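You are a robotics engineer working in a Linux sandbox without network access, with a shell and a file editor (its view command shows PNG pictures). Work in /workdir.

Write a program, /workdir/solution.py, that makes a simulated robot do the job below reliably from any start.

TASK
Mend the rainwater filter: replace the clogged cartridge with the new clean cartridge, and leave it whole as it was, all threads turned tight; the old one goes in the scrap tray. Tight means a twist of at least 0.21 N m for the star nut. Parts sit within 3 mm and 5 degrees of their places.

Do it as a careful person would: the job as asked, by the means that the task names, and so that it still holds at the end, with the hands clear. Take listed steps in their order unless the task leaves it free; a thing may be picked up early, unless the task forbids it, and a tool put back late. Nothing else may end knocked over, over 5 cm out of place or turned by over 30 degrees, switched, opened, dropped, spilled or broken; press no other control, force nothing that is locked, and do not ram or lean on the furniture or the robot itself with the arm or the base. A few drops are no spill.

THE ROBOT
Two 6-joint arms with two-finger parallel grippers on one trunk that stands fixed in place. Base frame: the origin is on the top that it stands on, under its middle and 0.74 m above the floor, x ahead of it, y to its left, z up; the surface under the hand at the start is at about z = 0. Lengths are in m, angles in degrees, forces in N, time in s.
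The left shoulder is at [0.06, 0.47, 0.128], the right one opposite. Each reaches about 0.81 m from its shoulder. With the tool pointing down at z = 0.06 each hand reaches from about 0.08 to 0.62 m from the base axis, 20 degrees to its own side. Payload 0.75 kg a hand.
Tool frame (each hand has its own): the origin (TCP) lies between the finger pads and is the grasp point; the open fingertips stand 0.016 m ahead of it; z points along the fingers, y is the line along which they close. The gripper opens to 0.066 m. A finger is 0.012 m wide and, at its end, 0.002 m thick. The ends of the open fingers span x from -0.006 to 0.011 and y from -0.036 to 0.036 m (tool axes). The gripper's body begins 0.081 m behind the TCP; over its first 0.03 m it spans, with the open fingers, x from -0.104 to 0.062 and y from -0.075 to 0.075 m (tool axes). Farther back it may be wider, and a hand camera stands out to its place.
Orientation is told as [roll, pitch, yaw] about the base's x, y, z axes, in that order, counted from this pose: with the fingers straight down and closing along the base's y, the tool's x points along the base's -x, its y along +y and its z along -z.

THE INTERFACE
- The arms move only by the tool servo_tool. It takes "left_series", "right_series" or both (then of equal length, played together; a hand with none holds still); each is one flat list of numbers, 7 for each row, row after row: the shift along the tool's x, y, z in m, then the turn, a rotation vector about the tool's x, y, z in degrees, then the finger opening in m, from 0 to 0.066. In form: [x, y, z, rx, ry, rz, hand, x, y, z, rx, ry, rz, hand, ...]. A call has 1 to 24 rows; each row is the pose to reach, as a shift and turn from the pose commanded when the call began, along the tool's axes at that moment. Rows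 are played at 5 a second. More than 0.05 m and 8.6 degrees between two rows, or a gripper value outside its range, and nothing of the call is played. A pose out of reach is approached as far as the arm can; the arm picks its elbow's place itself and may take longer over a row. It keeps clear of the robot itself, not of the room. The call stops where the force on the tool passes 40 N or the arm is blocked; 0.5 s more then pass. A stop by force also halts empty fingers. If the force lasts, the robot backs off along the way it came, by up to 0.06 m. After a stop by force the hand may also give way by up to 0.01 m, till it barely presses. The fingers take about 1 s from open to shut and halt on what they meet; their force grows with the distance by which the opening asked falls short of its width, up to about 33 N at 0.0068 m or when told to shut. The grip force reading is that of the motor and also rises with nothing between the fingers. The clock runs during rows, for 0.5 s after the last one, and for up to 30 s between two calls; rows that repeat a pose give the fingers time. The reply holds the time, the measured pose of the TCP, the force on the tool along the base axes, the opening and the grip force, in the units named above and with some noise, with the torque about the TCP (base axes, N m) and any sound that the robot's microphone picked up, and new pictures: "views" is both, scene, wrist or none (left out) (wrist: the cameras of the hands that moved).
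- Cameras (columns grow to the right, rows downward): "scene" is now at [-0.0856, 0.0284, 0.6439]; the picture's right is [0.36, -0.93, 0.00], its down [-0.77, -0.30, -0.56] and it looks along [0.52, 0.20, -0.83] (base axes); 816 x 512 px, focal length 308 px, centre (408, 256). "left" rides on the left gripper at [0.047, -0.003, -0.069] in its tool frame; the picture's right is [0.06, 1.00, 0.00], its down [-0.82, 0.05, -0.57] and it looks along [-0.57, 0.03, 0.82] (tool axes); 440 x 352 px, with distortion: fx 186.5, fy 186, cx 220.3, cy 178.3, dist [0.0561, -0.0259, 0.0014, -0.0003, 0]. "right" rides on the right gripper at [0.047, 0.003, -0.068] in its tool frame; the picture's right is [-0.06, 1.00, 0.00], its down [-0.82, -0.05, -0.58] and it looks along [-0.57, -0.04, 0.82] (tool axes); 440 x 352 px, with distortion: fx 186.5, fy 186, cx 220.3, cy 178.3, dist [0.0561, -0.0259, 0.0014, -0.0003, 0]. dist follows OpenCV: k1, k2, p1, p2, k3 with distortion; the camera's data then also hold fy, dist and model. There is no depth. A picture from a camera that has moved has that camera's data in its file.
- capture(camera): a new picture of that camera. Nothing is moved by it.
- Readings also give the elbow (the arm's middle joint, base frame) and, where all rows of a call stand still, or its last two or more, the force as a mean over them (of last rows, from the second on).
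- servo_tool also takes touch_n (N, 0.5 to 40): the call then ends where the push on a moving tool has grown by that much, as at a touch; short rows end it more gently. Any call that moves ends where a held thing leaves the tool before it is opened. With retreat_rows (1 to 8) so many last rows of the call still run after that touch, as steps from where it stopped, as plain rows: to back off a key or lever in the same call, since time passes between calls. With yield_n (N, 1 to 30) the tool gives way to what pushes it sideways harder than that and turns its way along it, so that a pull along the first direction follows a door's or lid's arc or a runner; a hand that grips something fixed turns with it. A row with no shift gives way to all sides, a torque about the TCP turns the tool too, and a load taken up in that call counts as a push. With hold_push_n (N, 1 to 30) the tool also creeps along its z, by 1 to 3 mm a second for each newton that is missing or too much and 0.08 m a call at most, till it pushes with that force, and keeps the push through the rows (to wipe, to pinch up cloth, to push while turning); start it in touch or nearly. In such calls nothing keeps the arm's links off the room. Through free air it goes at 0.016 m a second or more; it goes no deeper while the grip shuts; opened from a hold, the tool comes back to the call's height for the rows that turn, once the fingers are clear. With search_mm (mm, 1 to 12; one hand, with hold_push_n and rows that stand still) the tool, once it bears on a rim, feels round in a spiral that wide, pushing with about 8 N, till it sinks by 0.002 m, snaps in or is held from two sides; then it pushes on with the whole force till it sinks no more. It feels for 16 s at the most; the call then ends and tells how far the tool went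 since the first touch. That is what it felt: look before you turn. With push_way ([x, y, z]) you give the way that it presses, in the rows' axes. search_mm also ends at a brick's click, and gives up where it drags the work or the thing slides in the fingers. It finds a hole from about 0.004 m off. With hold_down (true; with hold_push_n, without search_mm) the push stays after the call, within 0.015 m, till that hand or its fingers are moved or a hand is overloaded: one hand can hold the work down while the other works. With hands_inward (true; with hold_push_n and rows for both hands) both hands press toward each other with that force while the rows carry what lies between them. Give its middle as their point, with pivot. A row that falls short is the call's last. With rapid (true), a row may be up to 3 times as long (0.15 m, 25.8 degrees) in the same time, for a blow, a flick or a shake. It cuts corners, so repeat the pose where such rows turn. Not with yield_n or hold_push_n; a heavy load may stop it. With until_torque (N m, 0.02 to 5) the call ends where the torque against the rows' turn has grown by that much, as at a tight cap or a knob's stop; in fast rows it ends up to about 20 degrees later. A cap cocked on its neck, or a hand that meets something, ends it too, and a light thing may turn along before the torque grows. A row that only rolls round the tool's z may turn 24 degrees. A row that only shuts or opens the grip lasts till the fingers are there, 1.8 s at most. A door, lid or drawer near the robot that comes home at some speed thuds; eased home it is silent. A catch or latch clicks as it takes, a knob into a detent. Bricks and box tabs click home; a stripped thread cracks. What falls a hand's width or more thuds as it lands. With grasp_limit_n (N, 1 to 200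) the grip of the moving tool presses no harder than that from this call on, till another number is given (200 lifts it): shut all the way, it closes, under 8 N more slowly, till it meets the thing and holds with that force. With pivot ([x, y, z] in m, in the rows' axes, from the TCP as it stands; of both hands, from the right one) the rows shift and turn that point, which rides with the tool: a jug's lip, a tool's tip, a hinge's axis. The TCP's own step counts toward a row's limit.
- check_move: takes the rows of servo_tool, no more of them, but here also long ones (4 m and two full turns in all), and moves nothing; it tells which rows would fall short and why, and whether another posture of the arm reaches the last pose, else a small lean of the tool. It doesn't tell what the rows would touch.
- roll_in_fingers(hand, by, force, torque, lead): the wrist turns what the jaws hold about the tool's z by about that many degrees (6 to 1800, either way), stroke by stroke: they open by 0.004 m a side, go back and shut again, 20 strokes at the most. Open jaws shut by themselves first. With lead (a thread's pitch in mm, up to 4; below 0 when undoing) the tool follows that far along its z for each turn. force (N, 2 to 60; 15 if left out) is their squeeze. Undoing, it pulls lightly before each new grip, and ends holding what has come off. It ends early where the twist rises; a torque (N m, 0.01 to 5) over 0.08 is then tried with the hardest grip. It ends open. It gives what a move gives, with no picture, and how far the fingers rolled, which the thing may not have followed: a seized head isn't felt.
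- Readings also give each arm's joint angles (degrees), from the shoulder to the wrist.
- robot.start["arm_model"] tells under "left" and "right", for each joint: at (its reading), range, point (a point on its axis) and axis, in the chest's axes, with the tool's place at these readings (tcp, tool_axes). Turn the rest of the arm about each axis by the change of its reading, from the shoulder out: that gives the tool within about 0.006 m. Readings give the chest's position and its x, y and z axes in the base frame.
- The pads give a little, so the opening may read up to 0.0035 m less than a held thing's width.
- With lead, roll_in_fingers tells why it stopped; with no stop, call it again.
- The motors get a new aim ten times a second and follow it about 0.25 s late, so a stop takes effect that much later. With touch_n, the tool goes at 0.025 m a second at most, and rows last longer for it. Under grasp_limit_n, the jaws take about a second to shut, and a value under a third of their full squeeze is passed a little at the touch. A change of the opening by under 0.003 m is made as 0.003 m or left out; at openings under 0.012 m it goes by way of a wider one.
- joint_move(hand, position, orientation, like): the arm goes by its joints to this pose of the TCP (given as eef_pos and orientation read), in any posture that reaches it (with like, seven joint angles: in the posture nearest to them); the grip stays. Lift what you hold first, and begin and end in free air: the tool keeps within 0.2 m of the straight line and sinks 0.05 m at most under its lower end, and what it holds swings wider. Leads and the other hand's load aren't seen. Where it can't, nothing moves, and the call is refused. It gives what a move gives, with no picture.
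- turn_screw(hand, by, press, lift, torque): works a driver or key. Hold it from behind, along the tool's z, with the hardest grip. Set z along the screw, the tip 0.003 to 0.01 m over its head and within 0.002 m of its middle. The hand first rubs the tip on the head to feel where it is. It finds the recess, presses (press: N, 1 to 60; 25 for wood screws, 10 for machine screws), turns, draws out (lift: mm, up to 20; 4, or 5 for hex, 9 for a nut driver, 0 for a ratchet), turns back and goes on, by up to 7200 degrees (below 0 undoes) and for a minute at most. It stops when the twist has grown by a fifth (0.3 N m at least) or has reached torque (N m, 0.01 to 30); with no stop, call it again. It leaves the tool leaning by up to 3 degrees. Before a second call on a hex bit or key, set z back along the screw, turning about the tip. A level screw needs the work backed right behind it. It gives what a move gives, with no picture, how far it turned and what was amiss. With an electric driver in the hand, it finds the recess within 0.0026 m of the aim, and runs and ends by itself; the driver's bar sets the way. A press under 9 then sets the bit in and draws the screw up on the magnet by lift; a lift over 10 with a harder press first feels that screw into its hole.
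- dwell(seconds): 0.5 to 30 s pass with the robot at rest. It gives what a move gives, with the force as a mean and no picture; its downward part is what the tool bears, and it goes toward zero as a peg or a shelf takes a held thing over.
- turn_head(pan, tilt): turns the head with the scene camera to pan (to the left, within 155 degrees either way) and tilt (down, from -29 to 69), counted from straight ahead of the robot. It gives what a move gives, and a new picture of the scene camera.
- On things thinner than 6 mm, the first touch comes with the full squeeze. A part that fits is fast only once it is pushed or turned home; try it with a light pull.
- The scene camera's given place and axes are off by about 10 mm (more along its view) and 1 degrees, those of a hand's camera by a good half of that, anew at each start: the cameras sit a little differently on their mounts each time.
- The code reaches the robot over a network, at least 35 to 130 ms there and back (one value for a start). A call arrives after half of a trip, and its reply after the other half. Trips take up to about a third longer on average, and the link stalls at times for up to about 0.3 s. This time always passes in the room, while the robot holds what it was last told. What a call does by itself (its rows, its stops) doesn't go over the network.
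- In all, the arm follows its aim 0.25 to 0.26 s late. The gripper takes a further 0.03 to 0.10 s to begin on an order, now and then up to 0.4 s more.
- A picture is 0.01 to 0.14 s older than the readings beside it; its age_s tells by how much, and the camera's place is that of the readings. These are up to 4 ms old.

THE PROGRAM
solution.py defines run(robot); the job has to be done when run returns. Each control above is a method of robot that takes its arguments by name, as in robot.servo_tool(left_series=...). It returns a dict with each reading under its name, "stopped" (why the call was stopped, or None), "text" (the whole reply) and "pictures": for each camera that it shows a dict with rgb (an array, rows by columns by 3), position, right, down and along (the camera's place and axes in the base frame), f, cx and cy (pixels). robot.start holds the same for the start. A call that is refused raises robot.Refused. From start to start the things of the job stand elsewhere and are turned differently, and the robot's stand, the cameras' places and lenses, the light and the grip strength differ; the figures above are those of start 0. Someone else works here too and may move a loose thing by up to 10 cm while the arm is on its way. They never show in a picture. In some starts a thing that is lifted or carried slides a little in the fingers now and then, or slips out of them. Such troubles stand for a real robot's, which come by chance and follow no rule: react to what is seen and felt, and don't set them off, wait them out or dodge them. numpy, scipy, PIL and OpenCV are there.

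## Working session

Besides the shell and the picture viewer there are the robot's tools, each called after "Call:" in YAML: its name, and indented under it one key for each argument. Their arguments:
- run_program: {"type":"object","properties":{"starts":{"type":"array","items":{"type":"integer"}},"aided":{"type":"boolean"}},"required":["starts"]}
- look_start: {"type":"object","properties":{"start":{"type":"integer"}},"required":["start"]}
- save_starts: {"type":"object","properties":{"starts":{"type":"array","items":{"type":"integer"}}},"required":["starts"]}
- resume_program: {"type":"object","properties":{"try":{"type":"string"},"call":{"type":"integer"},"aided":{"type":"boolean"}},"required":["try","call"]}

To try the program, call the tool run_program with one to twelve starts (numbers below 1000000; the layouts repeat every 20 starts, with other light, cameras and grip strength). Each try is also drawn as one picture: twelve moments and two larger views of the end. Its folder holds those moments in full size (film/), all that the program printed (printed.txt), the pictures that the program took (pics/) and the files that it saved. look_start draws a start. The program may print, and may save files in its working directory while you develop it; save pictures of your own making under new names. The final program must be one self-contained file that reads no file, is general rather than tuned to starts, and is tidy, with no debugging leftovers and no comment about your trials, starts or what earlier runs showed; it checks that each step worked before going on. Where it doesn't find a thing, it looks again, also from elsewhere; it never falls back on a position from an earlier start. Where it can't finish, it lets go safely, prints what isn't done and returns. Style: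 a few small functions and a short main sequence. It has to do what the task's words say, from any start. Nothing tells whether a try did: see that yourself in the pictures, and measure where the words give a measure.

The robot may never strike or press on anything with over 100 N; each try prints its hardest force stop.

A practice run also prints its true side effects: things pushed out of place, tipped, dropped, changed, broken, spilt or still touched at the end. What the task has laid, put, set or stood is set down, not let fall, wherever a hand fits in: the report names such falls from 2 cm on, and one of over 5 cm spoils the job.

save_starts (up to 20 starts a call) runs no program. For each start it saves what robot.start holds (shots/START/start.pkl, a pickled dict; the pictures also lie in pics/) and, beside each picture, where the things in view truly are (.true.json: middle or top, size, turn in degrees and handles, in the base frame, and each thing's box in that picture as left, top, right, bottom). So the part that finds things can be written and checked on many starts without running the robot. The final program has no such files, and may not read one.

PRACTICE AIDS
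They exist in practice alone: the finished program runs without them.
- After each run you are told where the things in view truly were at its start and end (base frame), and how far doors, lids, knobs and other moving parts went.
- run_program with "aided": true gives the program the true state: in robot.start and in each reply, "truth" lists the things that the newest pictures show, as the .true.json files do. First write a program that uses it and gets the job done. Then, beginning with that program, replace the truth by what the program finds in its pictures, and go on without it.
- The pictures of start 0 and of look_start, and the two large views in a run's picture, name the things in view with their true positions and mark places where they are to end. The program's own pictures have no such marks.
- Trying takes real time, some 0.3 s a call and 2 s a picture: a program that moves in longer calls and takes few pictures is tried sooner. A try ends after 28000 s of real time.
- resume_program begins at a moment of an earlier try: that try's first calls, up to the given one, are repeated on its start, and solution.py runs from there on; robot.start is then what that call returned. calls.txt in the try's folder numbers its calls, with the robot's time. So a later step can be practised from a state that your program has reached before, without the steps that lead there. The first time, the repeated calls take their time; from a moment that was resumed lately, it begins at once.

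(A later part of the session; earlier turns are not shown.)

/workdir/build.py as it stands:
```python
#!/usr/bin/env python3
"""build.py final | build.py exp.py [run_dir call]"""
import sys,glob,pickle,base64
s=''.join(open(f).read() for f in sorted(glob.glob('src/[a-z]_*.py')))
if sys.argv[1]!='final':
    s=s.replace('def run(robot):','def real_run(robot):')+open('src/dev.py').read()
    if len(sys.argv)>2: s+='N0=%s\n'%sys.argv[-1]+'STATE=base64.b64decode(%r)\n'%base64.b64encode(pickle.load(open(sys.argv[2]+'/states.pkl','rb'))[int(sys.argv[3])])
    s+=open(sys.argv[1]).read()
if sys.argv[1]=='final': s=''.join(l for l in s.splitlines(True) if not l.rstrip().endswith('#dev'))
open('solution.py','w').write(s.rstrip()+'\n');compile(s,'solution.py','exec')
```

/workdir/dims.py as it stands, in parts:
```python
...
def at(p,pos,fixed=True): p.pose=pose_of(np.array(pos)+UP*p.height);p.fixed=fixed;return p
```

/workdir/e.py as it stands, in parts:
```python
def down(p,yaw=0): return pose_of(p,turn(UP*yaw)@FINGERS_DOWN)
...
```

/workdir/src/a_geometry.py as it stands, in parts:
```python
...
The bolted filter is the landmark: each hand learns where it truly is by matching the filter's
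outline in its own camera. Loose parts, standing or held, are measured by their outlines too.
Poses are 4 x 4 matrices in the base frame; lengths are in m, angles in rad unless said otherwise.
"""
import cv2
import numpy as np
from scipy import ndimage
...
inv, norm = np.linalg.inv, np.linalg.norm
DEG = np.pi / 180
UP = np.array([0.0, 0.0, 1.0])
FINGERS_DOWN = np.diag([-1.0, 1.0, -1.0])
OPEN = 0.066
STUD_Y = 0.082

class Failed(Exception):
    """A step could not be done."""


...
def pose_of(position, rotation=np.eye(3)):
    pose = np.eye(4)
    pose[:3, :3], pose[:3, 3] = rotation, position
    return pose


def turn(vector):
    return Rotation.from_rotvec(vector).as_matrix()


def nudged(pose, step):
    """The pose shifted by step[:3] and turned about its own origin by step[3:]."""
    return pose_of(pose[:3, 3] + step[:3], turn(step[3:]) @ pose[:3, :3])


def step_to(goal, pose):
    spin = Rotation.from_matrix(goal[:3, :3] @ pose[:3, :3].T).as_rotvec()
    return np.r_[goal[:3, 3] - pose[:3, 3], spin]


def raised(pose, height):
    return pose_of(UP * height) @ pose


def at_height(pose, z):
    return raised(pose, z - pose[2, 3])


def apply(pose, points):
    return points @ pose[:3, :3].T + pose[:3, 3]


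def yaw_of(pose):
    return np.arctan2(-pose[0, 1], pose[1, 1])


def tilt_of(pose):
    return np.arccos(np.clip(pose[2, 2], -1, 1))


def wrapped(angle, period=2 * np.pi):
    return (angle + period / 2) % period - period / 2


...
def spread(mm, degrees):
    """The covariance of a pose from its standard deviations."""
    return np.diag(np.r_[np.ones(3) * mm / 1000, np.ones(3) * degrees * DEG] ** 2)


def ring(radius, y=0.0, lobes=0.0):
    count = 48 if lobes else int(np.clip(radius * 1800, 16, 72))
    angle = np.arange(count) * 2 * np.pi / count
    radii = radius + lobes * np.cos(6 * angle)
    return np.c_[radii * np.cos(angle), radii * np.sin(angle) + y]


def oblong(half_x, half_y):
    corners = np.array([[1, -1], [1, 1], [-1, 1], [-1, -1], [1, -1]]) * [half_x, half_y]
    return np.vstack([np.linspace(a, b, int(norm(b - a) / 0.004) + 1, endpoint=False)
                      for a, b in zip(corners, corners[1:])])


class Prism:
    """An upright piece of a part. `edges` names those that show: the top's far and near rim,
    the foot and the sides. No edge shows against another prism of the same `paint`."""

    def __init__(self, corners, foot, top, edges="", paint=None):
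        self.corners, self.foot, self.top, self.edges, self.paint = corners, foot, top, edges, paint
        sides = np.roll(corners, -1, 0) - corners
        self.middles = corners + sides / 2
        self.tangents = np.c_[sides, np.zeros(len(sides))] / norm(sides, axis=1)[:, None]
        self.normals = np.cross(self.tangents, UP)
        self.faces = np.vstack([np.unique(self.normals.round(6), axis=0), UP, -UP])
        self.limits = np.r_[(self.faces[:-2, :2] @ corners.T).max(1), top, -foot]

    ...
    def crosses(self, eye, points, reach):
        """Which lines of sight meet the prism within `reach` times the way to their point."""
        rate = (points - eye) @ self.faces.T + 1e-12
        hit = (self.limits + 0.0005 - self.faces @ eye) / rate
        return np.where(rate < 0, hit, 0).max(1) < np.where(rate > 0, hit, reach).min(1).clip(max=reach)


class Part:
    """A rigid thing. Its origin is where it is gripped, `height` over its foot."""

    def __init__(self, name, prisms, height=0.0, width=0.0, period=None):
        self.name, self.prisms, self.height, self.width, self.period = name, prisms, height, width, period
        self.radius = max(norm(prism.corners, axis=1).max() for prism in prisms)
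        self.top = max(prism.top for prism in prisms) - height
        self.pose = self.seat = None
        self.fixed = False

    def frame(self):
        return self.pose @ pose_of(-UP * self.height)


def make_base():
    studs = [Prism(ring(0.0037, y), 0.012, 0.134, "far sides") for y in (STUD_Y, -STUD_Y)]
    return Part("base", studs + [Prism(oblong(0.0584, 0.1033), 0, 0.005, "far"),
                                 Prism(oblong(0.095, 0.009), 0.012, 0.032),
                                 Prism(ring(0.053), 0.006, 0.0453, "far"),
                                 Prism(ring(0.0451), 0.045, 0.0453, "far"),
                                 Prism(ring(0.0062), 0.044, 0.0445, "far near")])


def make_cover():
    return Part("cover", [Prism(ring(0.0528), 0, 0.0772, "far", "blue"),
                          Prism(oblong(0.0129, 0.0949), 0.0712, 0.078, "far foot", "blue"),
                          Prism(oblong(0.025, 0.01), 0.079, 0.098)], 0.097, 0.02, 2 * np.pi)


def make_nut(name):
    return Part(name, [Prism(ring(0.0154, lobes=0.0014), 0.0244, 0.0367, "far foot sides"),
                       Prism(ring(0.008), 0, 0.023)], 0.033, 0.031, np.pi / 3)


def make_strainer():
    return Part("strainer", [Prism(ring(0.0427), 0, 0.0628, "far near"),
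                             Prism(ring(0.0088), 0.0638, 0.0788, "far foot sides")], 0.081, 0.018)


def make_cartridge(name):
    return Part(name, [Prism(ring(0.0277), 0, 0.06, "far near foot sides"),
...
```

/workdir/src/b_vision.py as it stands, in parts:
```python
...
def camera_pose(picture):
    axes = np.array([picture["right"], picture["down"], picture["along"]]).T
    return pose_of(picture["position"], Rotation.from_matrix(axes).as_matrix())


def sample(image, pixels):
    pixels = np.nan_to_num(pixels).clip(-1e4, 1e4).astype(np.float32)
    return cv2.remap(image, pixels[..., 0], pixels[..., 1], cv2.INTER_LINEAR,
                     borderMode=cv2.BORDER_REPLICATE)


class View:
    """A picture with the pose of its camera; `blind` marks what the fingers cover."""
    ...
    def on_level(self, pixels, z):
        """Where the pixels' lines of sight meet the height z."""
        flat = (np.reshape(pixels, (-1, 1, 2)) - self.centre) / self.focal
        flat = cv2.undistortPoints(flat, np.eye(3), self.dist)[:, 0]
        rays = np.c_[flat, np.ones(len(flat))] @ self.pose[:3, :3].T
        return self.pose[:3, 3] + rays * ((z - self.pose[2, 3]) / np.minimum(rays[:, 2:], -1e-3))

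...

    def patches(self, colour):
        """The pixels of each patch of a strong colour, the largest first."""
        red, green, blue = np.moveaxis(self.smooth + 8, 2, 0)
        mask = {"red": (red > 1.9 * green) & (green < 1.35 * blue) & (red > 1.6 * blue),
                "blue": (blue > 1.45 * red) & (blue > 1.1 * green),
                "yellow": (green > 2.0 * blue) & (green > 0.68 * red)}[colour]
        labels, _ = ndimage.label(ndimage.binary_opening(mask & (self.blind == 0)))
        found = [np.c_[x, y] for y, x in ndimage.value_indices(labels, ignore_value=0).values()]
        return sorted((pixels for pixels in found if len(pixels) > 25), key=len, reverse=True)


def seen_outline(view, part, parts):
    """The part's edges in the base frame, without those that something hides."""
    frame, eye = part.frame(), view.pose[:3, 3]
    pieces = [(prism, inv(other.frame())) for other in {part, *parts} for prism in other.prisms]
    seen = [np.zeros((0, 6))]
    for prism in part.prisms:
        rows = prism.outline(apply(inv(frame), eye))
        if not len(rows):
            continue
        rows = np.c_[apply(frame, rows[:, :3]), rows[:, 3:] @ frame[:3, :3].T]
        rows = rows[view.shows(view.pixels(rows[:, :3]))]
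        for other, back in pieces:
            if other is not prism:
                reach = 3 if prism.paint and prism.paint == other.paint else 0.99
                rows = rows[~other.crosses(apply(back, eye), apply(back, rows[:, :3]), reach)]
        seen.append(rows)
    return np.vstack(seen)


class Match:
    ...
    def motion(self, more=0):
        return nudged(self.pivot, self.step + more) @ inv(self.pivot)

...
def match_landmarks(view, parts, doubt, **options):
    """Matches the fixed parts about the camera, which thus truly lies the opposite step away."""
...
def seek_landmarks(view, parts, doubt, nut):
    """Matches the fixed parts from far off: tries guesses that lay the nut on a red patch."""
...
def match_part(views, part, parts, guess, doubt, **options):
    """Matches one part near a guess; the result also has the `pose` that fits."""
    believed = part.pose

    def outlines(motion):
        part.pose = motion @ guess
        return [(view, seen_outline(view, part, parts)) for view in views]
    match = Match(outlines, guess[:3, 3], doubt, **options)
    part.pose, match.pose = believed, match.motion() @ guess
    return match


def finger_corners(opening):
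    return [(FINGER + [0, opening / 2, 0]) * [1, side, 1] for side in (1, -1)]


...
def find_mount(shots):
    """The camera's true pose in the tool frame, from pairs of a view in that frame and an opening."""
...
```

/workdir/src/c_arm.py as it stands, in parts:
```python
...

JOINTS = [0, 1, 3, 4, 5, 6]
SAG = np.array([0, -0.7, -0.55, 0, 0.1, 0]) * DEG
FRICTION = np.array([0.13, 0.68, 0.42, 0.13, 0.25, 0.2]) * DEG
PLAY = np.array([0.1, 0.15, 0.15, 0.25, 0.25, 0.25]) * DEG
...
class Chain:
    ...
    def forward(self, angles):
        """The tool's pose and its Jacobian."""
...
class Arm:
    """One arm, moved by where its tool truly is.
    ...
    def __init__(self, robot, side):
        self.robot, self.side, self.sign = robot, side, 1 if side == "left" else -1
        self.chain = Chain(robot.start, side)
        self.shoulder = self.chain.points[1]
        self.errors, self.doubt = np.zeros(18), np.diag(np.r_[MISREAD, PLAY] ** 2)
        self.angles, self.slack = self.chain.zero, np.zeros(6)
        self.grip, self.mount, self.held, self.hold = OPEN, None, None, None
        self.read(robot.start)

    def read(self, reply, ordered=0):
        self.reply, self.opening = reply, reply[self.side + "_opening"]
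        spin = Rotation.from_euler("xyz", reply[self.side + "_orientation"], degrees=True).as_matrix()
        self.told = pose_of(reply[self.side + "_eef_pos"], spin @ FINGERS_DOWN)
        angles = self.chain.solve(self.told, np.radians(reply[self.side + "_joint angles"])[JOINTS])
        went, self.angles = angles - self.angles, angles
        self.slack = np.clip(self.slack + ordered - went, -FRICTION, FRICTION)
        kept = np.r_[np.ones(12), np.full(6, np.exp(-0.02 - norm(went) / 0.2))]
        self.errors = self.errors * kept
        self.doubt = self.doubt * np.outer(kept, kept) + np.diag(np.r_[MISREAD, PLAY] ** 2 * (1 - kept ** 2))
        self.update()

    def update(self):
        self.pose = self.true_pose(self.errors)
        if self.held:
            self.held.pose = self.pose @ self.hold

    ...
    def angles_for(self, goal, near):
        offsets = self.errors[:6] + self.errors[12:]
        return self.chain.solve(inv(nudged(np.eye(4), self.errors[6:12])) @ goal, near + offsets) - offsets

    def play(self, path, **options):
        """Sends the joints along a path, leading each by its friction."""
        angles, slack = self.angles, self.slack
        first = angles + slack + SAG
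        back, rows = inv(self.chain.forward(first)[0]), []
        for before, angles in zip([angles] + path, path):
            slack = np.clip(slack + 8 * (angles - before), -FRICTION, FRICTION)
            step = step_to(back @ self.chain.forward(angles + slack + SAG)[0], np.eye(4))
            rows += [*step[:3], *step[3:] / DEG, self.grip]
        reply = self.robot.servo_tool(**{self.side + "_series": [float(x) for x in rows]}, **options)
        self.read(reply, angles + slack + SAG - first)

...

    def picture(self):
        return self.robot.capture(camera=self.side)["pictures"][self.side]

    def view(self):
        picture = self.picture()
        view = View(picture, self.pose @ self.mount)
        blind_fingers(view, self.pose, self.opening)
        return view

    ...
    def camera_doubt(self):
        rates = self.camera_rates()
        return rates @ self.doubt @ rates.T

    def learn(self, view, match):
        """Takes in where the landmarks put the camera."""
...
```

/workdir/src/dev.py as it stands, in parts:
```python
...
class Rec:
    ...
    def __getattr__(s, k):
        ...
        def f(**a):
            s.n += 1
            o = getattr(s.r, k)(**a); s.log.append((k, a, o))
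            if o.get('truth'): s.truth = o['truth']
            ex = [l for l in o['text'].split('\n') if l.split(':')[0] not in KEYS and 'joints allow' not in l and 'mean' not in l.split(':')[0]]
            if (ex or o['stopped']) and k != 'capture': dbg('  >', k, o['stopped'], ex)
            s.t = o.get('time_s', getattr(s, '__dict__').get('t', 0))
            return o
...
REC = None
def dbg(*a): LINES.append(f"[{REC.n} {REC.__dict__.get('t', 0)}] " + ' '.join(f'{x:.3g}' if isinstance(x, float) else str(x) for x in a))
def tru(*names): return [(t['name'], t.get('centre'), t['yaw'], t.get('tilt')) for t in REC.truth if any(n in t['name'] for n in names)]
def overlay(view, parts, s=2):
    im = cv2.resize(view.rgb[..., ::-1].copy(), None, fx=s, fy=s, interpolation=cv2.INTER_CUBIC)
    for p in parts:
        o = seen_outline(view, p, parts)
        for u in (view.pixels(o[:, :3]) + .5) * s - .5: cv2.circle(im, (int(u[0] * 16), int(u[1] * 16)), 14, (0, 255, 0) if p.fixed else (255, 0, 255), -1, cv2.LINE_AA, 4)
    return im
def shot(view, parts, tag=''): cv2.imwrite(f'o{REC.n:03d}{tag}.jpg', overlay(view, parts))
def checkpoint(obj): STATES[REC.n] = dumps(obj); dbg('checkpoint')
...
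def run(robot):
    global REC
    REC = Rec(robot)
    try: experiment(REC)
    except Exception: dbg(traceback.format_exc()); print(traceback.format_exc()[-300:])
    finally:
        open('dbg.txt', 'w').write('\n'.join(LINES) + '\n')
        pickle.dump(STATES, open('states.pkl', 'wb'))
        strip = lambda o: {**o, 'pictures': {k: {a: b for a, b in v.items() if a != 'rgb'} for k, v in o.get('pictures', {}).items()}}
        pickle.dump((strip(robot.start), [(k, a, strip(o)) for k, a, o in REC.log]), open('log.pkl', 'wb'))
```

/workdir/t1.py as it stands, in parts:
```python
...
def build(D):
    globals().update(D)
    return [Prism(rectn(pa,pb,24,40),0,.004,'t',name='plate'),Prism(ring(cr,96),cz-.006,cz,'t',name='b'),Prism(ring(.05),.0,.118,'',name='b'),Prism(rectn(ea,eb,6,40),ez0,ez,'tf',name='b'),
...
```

View /workdir/v/a.png

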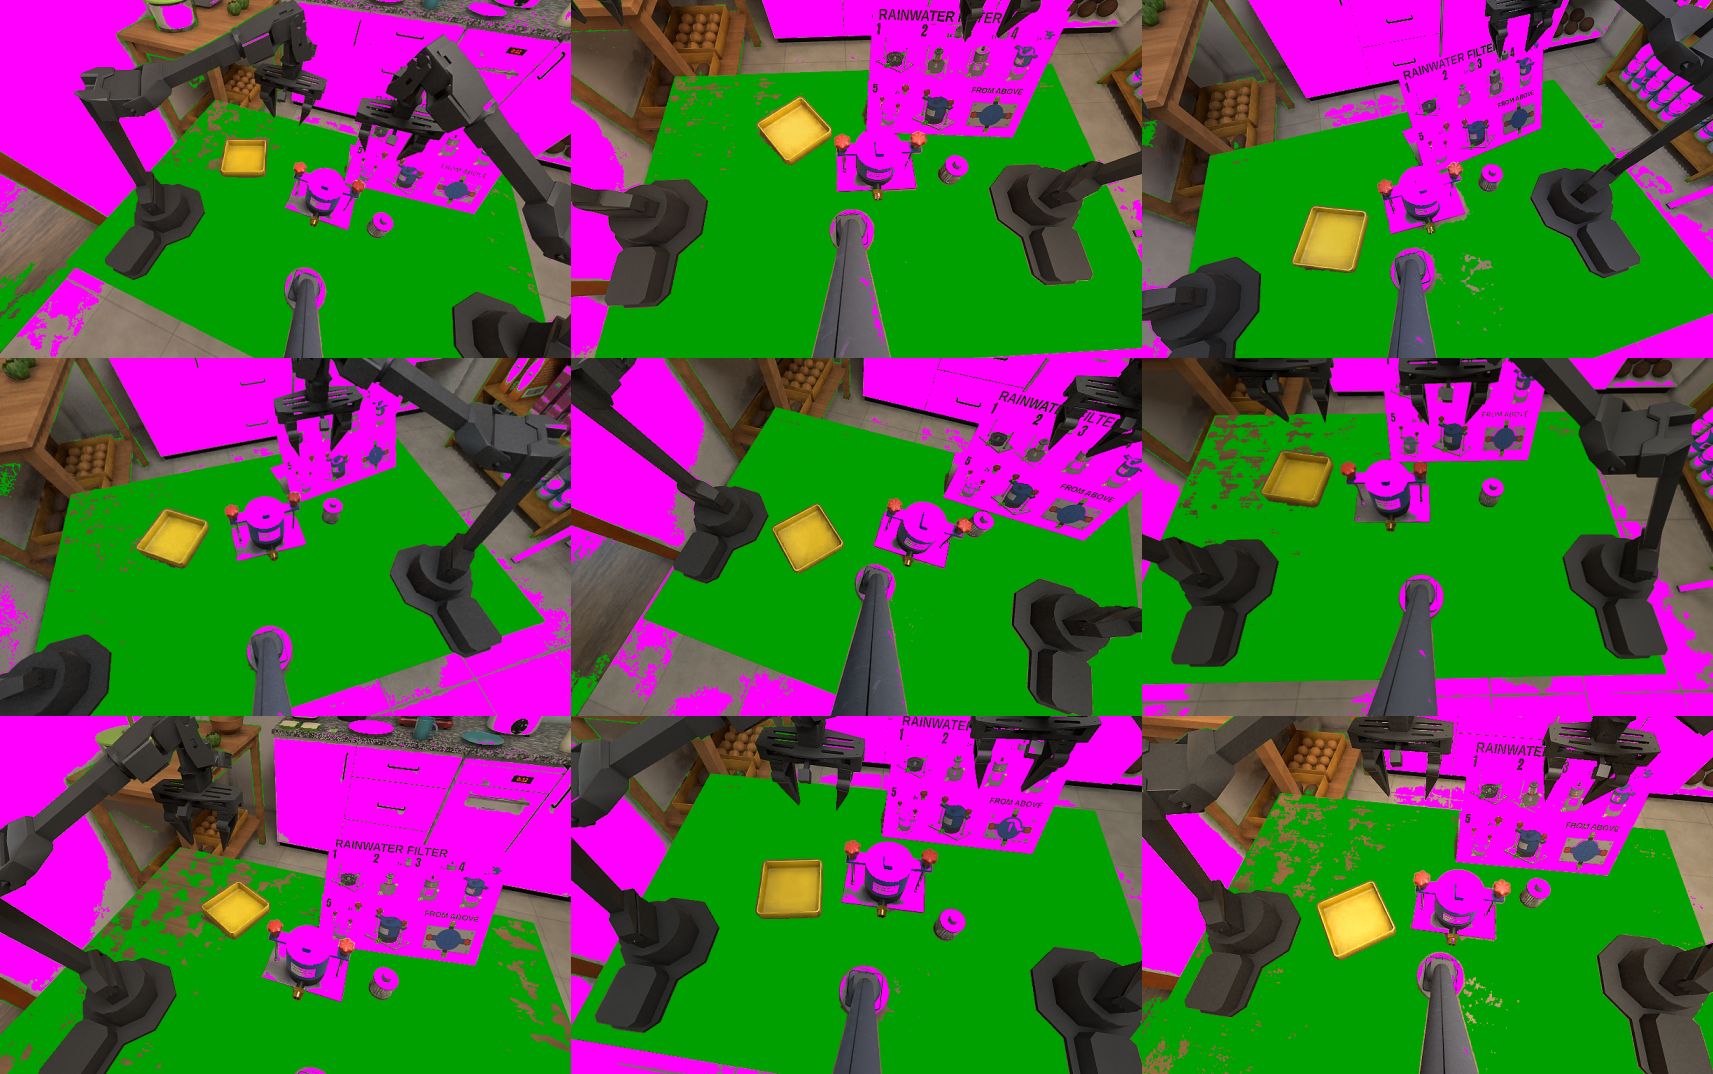

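```bash
cd /workdir && cp -r src src_old && python - <<'E'
s=open('src/a_geometry.py').read()
s=s.replace('''class Failed(Exception):
    """A step could not be done."""
''','''class Mishap(Exception):
    """Something went wrong that another attempt may put right."""


class Failed(Exception):
    """A step cannot be done."""
''')
s=s.replace('''def at_height(pose, z):''','''def spun(pose, angle):
    return nudged(pose, np.r_[0, 0, 0, UP * angle])


def upright(pose):
    return pose_of(pose[:3, 3], turn(UP * yaw_of(pose)))


def apart(pose, other):
    return norm(pose[:2, 3] - other[:2, 3])


def at_height(pose, z):''')
a=s.index('class Part:')
s=s[:a]+'''class Part:
    """A rigid thing. Its origin is where it is gripped, `height` over its foot, and it looks the
    same after a turn by `period` (None if round). Over its `seat` it has to rise by `depth` to
    come free, and the last `fit` of its way down is a close fit. What is `fixed` is a landmark."""

    def __init__(self, name, prisms, colour=None, height=0.0, width=0.0, period=None, depth=0.0, fit=0.0):
        self.name, self.prisms, self.colour, self.period = name, prisms, colour, period
        self.height, self.width, self.depth, self.fit = height, width, depth, fit
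        self.corners = np.vstack([np.c_[prism.corners, np.full(len(prism.corners), z - height)]
                                  for prism in prisms for z in (prism.foot, prism.top)])
        self.radius = norm(self.corners[:, :2], axis=1).max()
        self.pose = self.seat = None
        self.fixed = False

    def frame(self):
        return self.pose @ pose_of(-UP * self.height)

    def spins(self, pose):
        """The poses that differ from this one only by a turn that changes nothing."""
        angles = np.arange(0, 2 * np.pi - 1e-6, self.period or 15 * DEG)
        return [pose @ pose_of(0, turn(UP * angle)) for angle in angles]


def make_base():
    studs = [Prism(ring(0.0037, y), 0.012, 0.134, "far sides") for y in (STUD_Y, -STUD_Y)]
    return Part("base", studs + [Prism(oblong(0.0584, 0.1033), 0, 0.005, "far"),
                                 Prism(oblong(0.095, 0.009), 0.012, 0.032),
                                 Prism(ring(0.053), 0.006, 0.0453, "far"),
                                 Prism(ring(0.0451), 0.045, 0.0453, "far"),
                                 Prism(ring(0.0062), 0.044, 0.0445, "far near")])


def make_cover():
    prisms = [Prism(ring(0.0528), 0, 0.0772, "far", "blue"),
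              Prism(oblong(0.0129, 0.0949), 0.0712, 0.078, "far foot", "blue"),
              Prism(oblong(0.025, 0.01), 0.079, 0.098)]
    return Part("cover", prisms, "blue", height=0.097, width=0.02, period=np.pi, depth=0.069, fit=0.053)


def make_nut(name):
    prisms = [Prism(ring(0.0154, lobes=0.0014), 0.0244, 0.0367, "far foot sides"), Prism(ring(0.008), 0, 0.023)]
    return Part(name, prisms, "red", height=0.033, width=0.031, period=np.pi / 3, depth=0.01, fit=0.01)


def make_strainer():
    prisms = [Prism(ring(0.0427), 0, 0.0628, "far near"), Prism(ring(0.0088), 0.0638, 0.0788, "far foot sides")]
    return Part("strainer", prisms, "pale", height=0.081, width=0.018, depth=0.056, fit=0.01)


def make_cartridge(name):
    prisms = [Prism(ring(0.0277), 0, 0.06, "far near foot sides"),
              Prism(ring(0.0107), 0.061, 0.0777, "far near foot sides")]
    return Part(name, prisms, "pale", height=0.079, width=0.022, depth=0.032, fit=0.03)


def make_tray():
    return Part("scrap tray", [Prism(oblong(0.075, 0.075), 0, 0.035, "far foot", hollow=True)],
                "yellow", period=np.pi / 2)


'''
s=s.replace('''    def __init__(self, corners, foot, top, edges="", paint=None):
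        self.corners, self.foot, self.top, self.edges, self.paint = corners, foot, top, edges, paint
''','''    def __init__(self, corners, foot, top, edges="", paint=None, hollow=False):
        self.corners, self.foot, self.top = corners, foot, top
        self.edges, self.paint, self.hollow = edges, paint, hollow
''').replace(''' of the same `paint`."""''',''' of the same `paint`, and
    a `hollow` one hides nothing."""''')
open('src/a_geometry.py','w').write(s)

s=open('src/b_vision.py').read()
a=s.index('    def patches');b=s.index('def seen_outline')
s=s[:a]+'''    def mask(self, colour):
        """Which pixels have a colour; "pale" and "table" are judged against the table's wood."""
        tint = np.log(self.smooth + 8)
        red, green, blue = np.moveaxis(self.smooth + 8, 2, 0)
        woody = (abs(red / green - 1.3) < 0.2) & (abs(green / blue - 1.4) < 0.3)
        tint -= np.median(tint[woody], axis=0) if woody.any() else 0
        light, bluish = tint.mean(2), (blue > 1.45 * red) & (blue > 1.1 * green)
        return {"red": (red > 1.9 * green) & (green < 1.35 * blue) & (red > 1.6 * blue),
                "blue": bluish,
                "yellow": (green > 2.0 * blue) & (green > 0.68 * red),
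                "pale": (tint[..., 2] > tint[..., 0] + 0.25) & (tint[..., 2] > 0.15) & ~bluish,
                "table": (norm(tint - light[..., None], axis=2) < 0.14) & (abs(light) < 0.7)}[colour]

    def on_grid(self, colour, points):
        """For a grid of points: which have the colour, and which show at all."""
        pixels = self.pixels(points)
        shown = sample(self.blind, pixels) == 0
        return shown * sample(self.mask(colour).astype(np.float32), pixels), shown.astype(np.float32)

    def patches(self, colour):
        """The pixels of each patch of a colour, the largest first."""
        labels, _ = ndimage.label(ndimage.binary_opening(self.mask(colour) & (self.blind == 0)))
        found = [np.c_[x, y] for y, x in ndimage.value_indices(labels, ignore_value=0).values()]
        return sorted((pixels for pixels in found if len(pixels) > 25), key=len, reverse=True)


'''+s[b:]
s=s.replace('''    pieces = [(prism, inv(other.frame())) for other in {part, *parts} for prism in other.prisms]
''','''    pieces = [(prism, inv(other.frame())) for other in {part, *parts} if in_line(eye, part, other)
              for prism in other.prisms if not prism.hollow]
''')
s=s.replace('''def seen_outline''','''def in_line(eye, part, other):
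    """Whether two parts may overlap as seen from the eye."""
    ways = [apply(thing.pose, thing.corners.mean(0)) - eye for thing in (part, other)]
    sizes = [np.arcsin(min(1, (thing.radius + 0.03) / norm(way))) for thing, way in zip((part, other), ways)]
    return np.arccos(np.clip(ways[0] @ ways[1] / norm(ways[0]) / norm(ways[1]), -1, 1)) < sum(sizes)


def seen_outline''')
s=s.replace('''def finger_corners''','''def likely_places(view, part, centre, reach, step=0.003):
    """Where, near a pose, the part's colour fills the round of its top and not the ring about it."""
    top = part.prisms[0]
    radius, cells = norm(top.corners, axis=1).min(), int((reach + 0.1) / step)
    shifts = np.dstack([*np.mgrid[-cells:cells + 1, -cells:cells + 1] * step, np.zeros((2 * cells + 1,) * 2)])
    coloured, shown = view.on_grid(part.colour, centre[:3, 3] + UP * (top.top - part.height) + shifts)
    away, cut = norm(shifts, axis=2), slice(cells - 33, cells + 34)
    inner, outer = (cv2.filter2D(coloured, -1, kernel) / np.maximum(cv2.filter2D(shown, -1, kernel), 0.5)
                    for area in (away < radius, abs(away - 1.25 * radius - 0.003) < 0.15 * radius + 0.002)
                    for kernel in [area[cut, cut] / area.sum()])
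    score = (inner - outer) * (away < reach)
    peaks = (score == ndimage.maximum_filter(score, int(radius / step))) & (score > 0.3)
    return [pose_of(shift) @ centre for shift in shifts[peaks][np.argsort(-score[peaks])]]


def seek_part(view, part, parts, centre, reach):
    """The pose of a part that stands at `centre` or within `reach` of it, or None."""
    doubt = spread([8, 8, 1.5], [0.7, 0.7, 12])
    others = [other for other in parts if other is not part and other.width]
    places = [place for place in likely_places(view, part, centre, reach) if not part.width or all(
        apart(place, other.pose) > min(part.radius, other.radius) for other in others)]
    turns = sorted(np.arange(-0.5, 0.5, 15 * DEG / part.period) * part.period, key=abs) if part.period else [0]
    found = []
    for place in sorted(places[:3], key=lambda place: apart(place, centre) > 0.015):
        for angle in turns:
            found.append(match_part([view], part, parts, spun(place, angle), doubt, windows=(10, 7, 5, 3, 2, 2)))
            if found[-1].merit > 0.85:
                return found[-1].pose
    best = max(found, key=lambda match: match.merit, default=None)
    dbg('seek', part.name, len(places), [round(m.merit, 2) for m in found])  #dev
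    return best.pose if best and best.merit > 0.65 else None


def finger_corners''')
s=s.replace('''    part.pose, match.pose = believed, match.motion() @ guess
''','''    part.pose, match.pose = believed, match.motion() @ guess
    match.merit = match.share * min(1, match.count / 20)
''').replace('''the result also has the `pose` that fits."""''','''the result also has the `pose` that fits and its `merit`."""''')
open('src/b_vision.py','w').write(s)
E
./build.py e5.py; cat > t12.py <<'E'
from dims import *
import json
S.dbg=lambda *a:print('   ',*a)
for s in range(20):
    st=pickle.load(open(f'shots/{s}/start.pkl','rb'))
    p=st['pictures']['scene'];v=View(p,camera_pose(p))
    T={t['name']:t for t in json.load(open(f'shots/{s}/pics/000_scene.true.json'))['things']}
    t0=time.time();P=[];o=[]
    for part,n,z in((make_cover(),'filter cover',.046),(make_tray(),'scrap tray',0),(make_cartridge('c'),'clean cartridge',0)):
        part.pose=seek_part(v,part,P,pose_of([.25,0,z+part.height]),.45)
        if part.pose is None:o.append((n,None,n in T));continue
        P.append(part);o.append((((part.pose[:2,3]-T[n]['centre'][:2])*1000).round(),round(wrapped(yaw_of(part.pose)-(T[n]['yaw']+90)*DEG,part.period or 1e-9)/DEG,1)) if n in T else 'FALSE')
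    print(s,*o,round(time.time()-t0,1))
E
python t12.py
```

```text
    seek c 34 [np.float64(0.84), np.float64(0.41), np.float64(0.39)]
0 (array([ 1., 10.]), np.float64(-0.4)) (array([ 6., 16.]), np.float64(0.4)) (array([ 1., 10.]), np.float64(-0.0)) 0.7
    seek cover 1 [np.float64(0.61), np.float64(0.66), np.float64(0.6), np.float64(0.67), np.float64(0.55), np.float64(0.49), np.float64(0.47), np.float64(0.54), np.float64(0.48), np.float64(0.5), np.float64(0.58), np.float64(0.48)]
    seek scrap tray 1 [np.float64(0.44), np.float64(0.61), np.float64(0.35), np.float64(0.63), np.float64(0.34), np.float64(0.64)]
1 (array([-9., -7.]), np.float64(28.9)) ('scrap tray', None, True) (array([ 1., -1.]), np.float64(0.0)) 1.0
    seek scrap tray 1 [np.float64(0.66), np.float64(0.64), np.float64(0.4), np.float64(0.64), np.float64(0.26), np.float64(0.61)]
2 (array([-3., -1.]), np.float64(2.4)) (array([-10.,  -5.]), np.float64(2.3)) (array([ 6., -1.]), np.float64(0.0)) 0.7
    seek cover 1 [np.float64(0.82), np.float64(0.61), np.float64(0.59), np.float64(0.64), np.float64(0.55), np.float64(0.62), np.float64(0.6), np.float64(0.62), np.float64(0.57), np.float64(0.79), np.float64(0.63), np.float64(0.6)]
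3 (array([8., 1.]), np.float64(-0.5)) (array([16.,  7.]), np.float64(-1.0)) (array([ 6., -1.]), np.float64(0.0)) 0.8
    seek scrap tray 1 [np.float64(0.56), np.float64(0.64), np.float64(0.53), np.float64(0.64), np.float64(0.32), np.float64(0.32)]
4 (array([-3., -3.]), np.float64(0.8)) ('scrap tray', None, True) (array([ 1., -5.]), np.float64(0.0)) 0.5
    seek cover 1 [np.float64(0.83), np.float64(0.56), np.float64(0.52), np.float64(0.54), np.float64(0.46), np.float64(0.47), np.float64(0.41), np.float64(0.55), np.float64(0.42), np.float64(0.55), np.float64(0.55), np.float64(0.56)]
    seek scrap tray 1 [np.float64(0.43), np.float64(0.46), np.float64(0.53), np.float64(0.42), np.float64(0.47), np.float64(0.53)]
5 (array([-4.,  7.]), np.float64(-0.3)) ('scrap tray', None, True) (array([-3.,  9.]), np.float64(0.0)) 0.6
    seek scrap tray 1 [np.float64(0.47), np.float64(0.24), np.float64(0.47), np.float64(0.26), np.float64(0.47), np.float64(0.48)]
6 (array([-8., -5.]), np.float64(0.5)) ('scrap tray', None, False) (array([-7., -5.]), np.float64(0.0)) 0.5
    seek scrap tray 1 [np.float64(0.46), np.float64(0.36), np.float64(0.38), np.float64(0.36), np.float64(0.39), np.float64(0.53)]
7 (array([ 8., -7.]), np.float64(0.9)) ('scrap tray', None, True) (array([13., -4.]), np.float64(-0.0)) 0.6
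    seek cover 118 [np.float64(0.78), np.float64(0.63), np.float64(0.47), np.float64(0.6), np.float64(0.59), np.float64(0.6), np.float64(0.58), np.float64(0.61), np.float64(0.62), np.float64(0.75), np.float64(0.59), np.float64(0.49), np.float64(0.43), np.float64(0.54), np.float64(0.51), np.float64(0.56), np.float64(0.31), np.float64(0.51), np.float64(0.36), np.float64(0.58), np.float64(0.44), np.float64(0.48), np.float64(0.49), np.float64(0.43), np.float64(0.44), np.float64(0.56), np.float64(0.42), np.float64(0.52), np.float64(0.37), np.float64(0.55), np.float64(0.41), np.float64(0.58), np.float64(0.38), np.float64(0.53), np.float64(0.55), np.float64(0.4)]
    seek scrap tray 1 [np.float64(0.53), np.float64(0.55), np.float64(0.55), np.float64(0.36), np.float64(0.39), np.float64(0.25)]
8 (array([-2.,  1.]), np.float64(0.2)) ('scrap tray', None, True) (array([4., 4.]), np.float64(-0.0)) 1.2
    seek scrap tray 1 [np.float64(0.36), np.float64(0.45), np.float64(0.72), np.float64(0.7), np.float64(0.71), np.float64(0.71)]
9 (array([8., 8.]), np.float64(0.1)) FALSE (array([9., 8.]), np.float64(0.0)) 0.4
    seek scrap tray 1 [np.float64(0.84), np.float64(0.66), np.float64(0.36), np.float64(0.53), np.float64(0.26), np.float64(0.59)]
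10 (array([1., 6.]), np.float64(0.7)) (array([-3., 15.]), np.float64(1.4)) (array([3., 5.]), np.float64(-0.0)) 0.4
    seek cover 110 [np.float64(0.68), np.float64(0.47), np.float64(0.68), np.float64(0.49), np.float64(0.52), np.float64(0.53), np.float64(0.46), np.float64(0.59), np.float64(0.56), np.float64(0.55), np.float64(0.62), np.float64(0.63), np.float64(0.34), np.float64(0.43), np.float64(0.44), np.float64(0.41), np.float64(0.31), np.float64(0.39), np.float64(0.34), np.float64(0.37), np.float64(0.3), np.float64(0.46), np.float64(0.37), np.float64(0.48), np.float64(0.55), np.float64(0.46), np.float64(0.44), np.float64(0.4), np.float64(0.33), np.float64(0.42), np.float64(0.33), np.float64(0.37), np.float64(0.32), np.float64(0.46), np.float64(0.34), np.float64(0.42)]
    seek scrap tray 2 [np.float64(0.6), np.float64(0.49), np.float64(0.59), np.float64(0.26), np.float64(0.36), np.float64(0.33), np.float64(0.62), np.float64(0.39), np.float64(0.62), np.float64(0.32), np.float64(0.33), np.float64(0.27)]
11 (array([19., 14.]), np.float64(-1.5)) ('scrap tray', None, True) (array([16.,  9.]), np.float64(-0.0)) 1.5
    seek scrap tray 1 [np.float64(0.43), np.float64(0.57), np.float64(0.46), np.float64(0.37), np.float64(0.53), np.float64(0.53)]
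12 (array([-6., -1.]), np.float64(-0.3)) ('scrap tray', None, True) (array([-6., -1.]), np.float64(-0.0)) 0.7
    seek cover 1 [np.float64(0.83), np.float64(0.49), np.float64(0.53), np.float64(0.56), np.float64(0.61), np.float64(0.57), np.float64(0.5), np.float64(0.5), np.float64(0.6), np.float64(0.6), np.float64(0.53), np.float64(0.61)]
13 (array([-0., 10.]), np.float64(-0.7)) (array([ 9., 18.]), np.float64(-0.1)) (array([-5., 11.]), np.float64(-0.0)) 0.8
    seek cover 94 [np.float64(0.76), np.float64(0.63), np.float64(0.52), np.float64(0.62), np.float64(0.5), np.float64(0.51), np.float64(0.51), np.float64(0.68), np.float64(0.48), np.float64(0.61), np.float64(0.51), np.float64(0.47), np.float64(0.4), np.float64(0.46), np.float64(0.33), np.float64(0.37), np.float64(0.27), np.float64(0.46), np.float64(0.31), np.float64(0.54), np.float64(0.39), np.float64(0.42), np.float64(0.42), np.float64(0.43), np.float64(0.41), np.float64(0.43), np.float64(0.3), np.float64(0.41), np.float64(0.27), np.float64(0.44), np.float64(0.32), np.float64(0.56), np.float64(0.4), np.float64(0.43), np.float64(0.42), np.float64(0.45)]
    seek scrap tray 1 [np.float64(0.59), np.float64(0.41), np.float64(0.61), np.float64(0.41), np.float64(0.62), np.float64(0.65)]
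14 (array([-10.,  10.]), np.float64(-0.4)) (array([-1., 18.]), np.float64(-1.0)) (array([-12.,   4.]), np.float64(0.0)) 1.4
15 (array([2., 8.]), np.float64(0.2)) (array([ 6., 12.]), np.float64(0.8)) (array([2., 7.]), np.float64(-0.0)) 0.6
    seek cover 1 [np.float64(0.82), np.float64(0.54), np.float64(0.53), np.float64(0.53), np.float64(0.54), np.float64(0.56), np.float64(0.49), np.float64(0.64), np.float64(0.57), np.float64(0.71), np.float64(0.66), np.float64(0.65)]
    seek scrap tray 1 [np.float64(0.39), np.float64(0.72), np.float64(0.28), np.float64(0.75), np.float64(0.72), np.float64(0.75)]
16 (array([-10.,   9.]), np.float64(1.1)) (array([-4., 14.]), np.float64(0.7)) (array([-6., 11.]), np.float64(0.0)) 0.9
    seek cover 1 [np.float64(0.81), np.float64(0.54), np.float64(0.53), np.float64(0.42), np.float64(0.58), np.float64(0.55), np.float64(0.46), np.float64(0.56), np.float64(0.45), np.float64(0.61), np.float64(0.66), np.float64(0.63)]
    seek scrap tray 1 [np.float64(0.38), np.float64(0.78), np.float64(0.32), np.float64(0.77), np.float64(0.39), np.float64(0.53)]
17 (array([5., 9.]), np.float64(-0.5)) (array([ 6., 10.]), np.float64(-0.6)) (array([ 3., 13.]), np.float64(-0.0)) 0.9
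    seek cover 1 [np.float64(0.8), np.float64(0.6), np.float64(0.5), np.float64(0.63), np.float64(0.55), np.float64(0.61), np.float64(0.56), np.float64(0.61), np.float64(0.56), np.float64(0.72), np.float64(0.61), np.float64(0.63)]
18 (array([-1., -6.]), np.float64(0.4)) (array([-6.,  2.]), np.float64(0.9)) (array([ 0., -8.]), np.float64(0.0)) 0.8
    seek cover 131 [np.float64(0.69), np.float64(0.56), np.float64(0.53), np.float64(0.53), np.float64(0.48), np.float64(0.5), np.float64(0.43), np.float64(0.61), np.float64(0.5), np.float64(0.6), np.float64(0.62), np.float64(0.61), np.float64(0.28), np.float64(0.31), np.float64(0.3), np.float64(0.37), np.float64(0.34), np.float64(0.39), np.float64(0.22), np.float64(0.42), np.float64(0.22), np.float64(0.34), np.float64(0.26), np.float64(0.35), np.float64(0.32), np.float64(0.32), np.float64(0.22), np.float64(0.35), np.float64(0.3), np.float64(0.39), np.float64(0.26), np.float64(0.42), np.float64(0.25), np.float64(0.37), np.float64(0.31), np.float64(0.31)]
19 (array([ -2., -12.]), np.float64(-0.8)) FALSE (array([ -7., -13.]), np.float64(-0.0)) 1.3
```

```bash
cd /workdir && python - <<'E'
s=open('src/a_geometry.py').read()
s=s.replace('''    def __init__(self, corners, foot, top, edges="", paint=None, hollow=False):
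        self.corners, self.foot, self.top = corners, foot, top
        self.edges, self.paint, self.hollow = edges, paint, hollow
''','''    def __init__(self, corners, foot, top, edges="", paint=None):
        self.corners, self.foot, self.top, self.edges, self.paint = corners, foot, top, edges, paint
''').replace(''' of the same `paint`, and
    a `hollow` one hides nothing."""''',''' of the same `paint`."""''')
s=s[:s.index('def make_tray')]+'''def make_tray():
    walls = [Prism(oblong(*halves) + side * np.array(middle), 0, 0.035) for side in (1, -1)
             for halves, middle in (((0.0015, 0.075), (0.0735, 0)), ((0.075, 0.0015), (0, 0.0735)))]
    return Part("scrap tray", walls)


def make_stand():
    feet = [Prism(ring(0.1, y) + [0.06, 0], 0, 0.12) for y in (0.47, -0.47)]
    return Part("stand", [Prism(ring(0.03), 0, 0.7), Prism(ring(0.06), 0, 0.02), *feet])


'''
s=s.replace('import cv2\n','from itertools import combinations\n\nimport cv2\n').replace('"""\nfrom iter','"""\nfrom iter')
open('src/a_geometry.py','w').write(s)

s=open('src/b_vision.py').read()
s=s.replace(' for prism in other.prisms if not prism.hollow]',' for prism in other.prisms]')
s=s.replace('''    score = (inner - outer) * (away < reach)
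    peaks = (score == ndimage.maximum_filter(score, int(radius / step))) & (score > 0.3)
    return [pose_of(shift) @ centre for shift in shifts[peaks][np.argsort(-score[peaks])]]
''','''    score, places = (inner - outer) * (away < reach), []
    while score.max() > 0.3 and len(places) < 5:
        shift = shifts.reshape(-1, 3)[score.argmax()]
        places.append(pose_of(shift) @ centre)
        score[norm(shifts - shift, axis=2) < radius] = 0
    return places
''')
s=s.replace('''    others = [other for other in parts if other is not part and other.width]
    places = [place for place in likely_places(view, part, centre, reach) if not part.width or all(
        apart(place, other.pose) > min(part.radius, other.radius) for other in others)]
''','''    alike = [other for other in parts if other is not part and other.colour == part.colour]
    places = [place for place in likely_places(view, part, centre, reach)
              if all(apart(place, other.pose) > other.radius for other in alike)]
''').replace('[round(m.merit, 2) for m in found]','np.array([m.merit for m in found])')
s=s.replace('''def finger_corners''','''def seek_tray(view):
    """The pose of a yellow square of the tray's size, or None."""
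    for patch in view.patches("yellow"):
        middle, sides, angle = cv2.minAreaRect(view.on_level(patch, 0.025)[:, :2].astype(np.float32))
        if 0.135 < min(sides) and max(sides) < 0.19:
            return pose_of([*middle, 0], turn(UP * angle * DEG))
    return None


def likely_filters(view):
    """Poses of the filter's foot at which two red nuts stand on either side of a blue cover."""
    knobs = [view.on_level(patch.mean(0), 0.153)[0] for patch in view.patches("red")[:12]]
    for right, left in combinations(sorted(knobs, key=lambda knob: knob[1]), 2):
        middle, across = (left + right) / 2, left - right
        blue, _ = view.on_grid("blue", middle[None, None] - UP * 0.03)
        if abs(norm(across) - 2 * STUD_Y) < 0.025 and blue.any():
            yield pose_of(middle * [1, 1, 0], turn(UP * np.arctan2(-across[0], across[1])))


def finger_corners''')
open('src/b_vision.py','w').write(s)

s=open('src/c_arm.py').read()
s=s.replace('''        self.shoulder = self.chain.points[1]
''','''        self.shoulder = self.chain.points[1]
        self.rest = self.facing(self.shoulder + [0.16, -0.04 * self.sign, 0.19])
''')
s=s.replace('''        self.update()

    def update(self):''','''        self.update()
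        if self.held and self.opening < self.held.width - 0.006:
            lost, self.held = self.held, None
            raise Mishap(f"the {lost.name} slipped out of the fingers")

    def update(self):''')
a=s.index('    def play(');b=s.index('    def picture')
s=s[:a]+'''    def bearing(self, position):
        return np.arctan2(position[1] - self.shoulder[1], position[0] - self.shoulder[0])

    def heading(self, pose):
        """How far the wrist is rolled: at zero the camera is on the shoulder's side."""
        return wrapped(yaw_of(pose) - self.bearing(pose[:3, 3]))

    def facing(self, position, heading=0.0):
        return pose_of(position, turn(UP * (self.bearing(position) + heading)) @ FINGERS_DOWN)

    def ceiling(self, places, tool):
        """The greatest height at which the hand, turned like `tool`, gets over these places."""
        wrist = places[..., :2] - 0.2 * tool[:2, 2] - (self.shoulder + self.errors[6:9])[:2]
        over = np.sqrt(np.maximum(REACH ** 2 - (wrist ** 2).sum(-1), 0))
        return np.minimum(self.shoulder[2] + over + 0.2 * tool[2, 2], 0.33)

    def reaches(self, goal):
        if goal[2, 3] > self.ceiling(goal[:3, 3], goal) or abs(self.heading(goal)) > 150 * DEG:
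            return False
        angles = self.angles_for(goal, self.chain.zero)
        low, high = self.chain.limits[:5].T
        return bool(np.all((angles[:5] > low + DEG) & (angles[:5] < high - DEG)))

    def swing(self, goal):
        """The turn about the vertical to the goal, the way round that the wrist allows."""
        yaws = [self.bearing(pose[:3, 3]) + self.heading(pose) for pose in (goal, self.pose)]
        return yaws[0] - yaws[1]

    def between(self, goal, share):
        swing = self.swing(goal)
        return spun(nudged(self.pose, share * step_to(spun(goal, -swing), self.pose)), share * swing)

    def send(self, rows, ordered=0, **options):
        series = [float(x) for row in rows for x in (*row[:3], *np.degrees(row[3:]), self.grip)]
        self.read(self.robot.servo_tool(**{self.side + "_series": series}, **options), ordered)
        return self.reply["stopped"]

    def play(self, path, **options):
        """Sends the joints along a path, leading each by its friction."""
        angles, slack = self.angles, self.slack
        first = angles + slack + SAG
        back, self.rows = inv(self.chain.forward(first)[0]), []
        for before, angles in zip([angles] + path, path):
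            slack = np.clip(slack + 8 * (angles - before), -FRICTION, FRICTION)
            self.rows.append(step_to(back @ self.chain.forward(angles + slack + SAG)[0], np.eye(4)))
        return self.send(self.rows, angles + slack + SAG - first, **options)

    def move(self, goal, pace=0.03, **options):
        """A straight move of `pace` a row, with a row of rest at its end; tells if it was stopped."""
        swing, path = self.swing(goal), [self.angles]
        step = step_to(spun(goal, -swing), self.pose)
        count = int(max(norm(step[:3]) / pace, (abs(swing) + norm(step[3:])) / (6.5 * DEG))) + 1
        for row in [*range(1, count + 1), count]:
            path.append(self.angles_for(self.between(goal, row / count), path[-1]))
        return any(self.play(path[row:row + 24], **options) for row in range(1, len(path), 24))

    def settle(self, goal, within):
        """Joints stick in small moves, so each try backs off and runs in the same way again."""
        way = np.array([1, 1, 1, 1, -1, 1])
        run_in = way * np.array([0.4, 0.5, 0.9, 0.7, 1.2, 1.0]) * DEG
        for attempt in range(8):
            dbg('settle', step_to(goal, self.pose) * U)  #dev
            if norm(step_to(goal, self.pose) * [1, 1, 0.3, 0.04, 0.04, 0.03]) < within * (1 + attempt / 8):
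                return
            angles = self.angles_for(goal, self.angles)
            self.play([angles - run_in * left for left in (1, 1, 0.65, 0.3, 0, 0)])
            self.slack = way * FRICTION

    def roll(self, angle, **options):
        """Turns the hand about its own axis; a positive angle drives a nut on."""
        count = int(abs(angle) / (23 * DEG)) + 1
        rows = [np.r_[0, 0, 0, 0, 0, angle * min(row / count, 1)] for row in range(1, count + 3)]
        return self.send(rows, **options)

    def tug(self):
        """Pulls up lightly and tells if the hand came along; if not, takes the pull back."""
        before = self.pose, self.angles, self.slack
        self.move(raised(self.pose, 0.007))
        dbg('tug', (self.pose[2, 3] - before[0][2, 3]) * 1000, self.reply[self.side + '_ft_force'])  #dev
        if self.pose[2, 3] > before[0][2, 3] + 0.0025:
            return True
        self.angles, self.slack = before[1:]
        self.send([-self.rows[-1]] * 2)
        return False

    def twist(self):
        return self.reply[self.side + "_torque"][2]

    def set_grip(self, opening):
        self.grip = opening
        self.send([np.zeros(6)])

'''+s[b:]
s=s.replace('''JOINTS = [0, 1, 3, 4, 5, 6]
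''','''JOINTS = [0, 1, 3, 4, 5, 6]
REACH = 0.596
''')
open('src/c_arm.py','w').write(s)
E
cat > src/d_bench.py <<'E'
# ---------------------------------------------------------------- the bench

CELL = 0.01
GRID = np.moveaxis(np.mgrid[-10:66, -60:61, 0:1], 0, -1)[:, :, 0] * CELL
HAND = np.array([[x, side * y, z] for side in (1, -1) for x, y, z in (
    (0, 0.03, 0.016), (0, 0.06, -0.04), (0.062, 0.02, -0.06),
    (0.062, 0.075, -0.081), (-0.02, 0.075, -0.081), (-0.104, 0.04, -0.081))])
CLEAR = 0.02


def cells(points):
    index = np.rint((points[..., :2] - GRID[0, 0, :2]) / CELL).astype(int)
    return tuple(np.moveaxis(index.clip(0, np.array(GRID.shape[:2]) - 1), -1, 0))


class Bench:
    """The robot, and what it knows of the things before it."""

    def __init__(self, robot):
        self.robot, self.arms = robot, [Arm(robot, "left"), Arm(robot, "right")]
        self.base, self.cover, self.strainer = make_base(), make_cover(), make_strainer()
        self.old, self.new = make_cartridge("clogged cartridge"), make_cartridge("clean cartridge")
        self.nuts, self.tray = [make_nut("left nut"), make_nut("right nut")], make_tray()
        self.stand, self.head_error = make_stand(), np.eye(4)
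        self.stand.pose = np.eye(4)
        self.bare, self.clutter = np.ones(GRID.shape[:2], bool), np.zeros(GRID.shape[:2])

    @property
    def parts(self):
        parts = [self.base, self.cover, self.strainer, self.old, self.new, *self.nuts, self.tray]
        return [part for part in parts if part.pose is not None]

    def put_filter(self, foot):
        seats = {self.base: (0, 0), self.old: (0, 0.014), self.strainer: (0, 0.036), self.cover: (0, 0.046),
                 self.nuts[0]: (STUD_Y, 0.124), self.nuts[1]: (-STUD_Y, 0.124)}
        for part, (y, z) in seats.items():
            part.pose = part.seat = foot @ pose_of([0, y, z + part.height])
            part.fixed = True
        self.new.seat = self.old.seat

    def overview(self, pan=0):
        """A view from the head, with both hands out of its way."""
        for arm in self.arms:
            if apart(arm.pose, arm.rest) > 0.03:
                self.travel(arm, arm.rest)
        picture = self.robot.turn_head(pan=pan, tilt=60)["pictures"]["scene"]
        return View(picture, camera_pose(picture) @ self.head_error)

    def look(self, arm):
        """A view from a hand, which also tells the arm where it is."""
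        view = arm.view()
        match = match_landmarks(view, self.parts, arm.camera_doubt(), windows=(5, 3, 2, 2))
        before = arm.pose  #dev
        if match.share > 0.7 and match.count > 20:
            arm.learn(view, match)
        dbg('look', arm.side, match.share, match.count, step_to(arm.pose, before) * U); shot(view, self.parts)  #dev
        return view

    def map_table(self, view):
        """Notes where the table is bare. What hides it, unless known, may rise steeply."""
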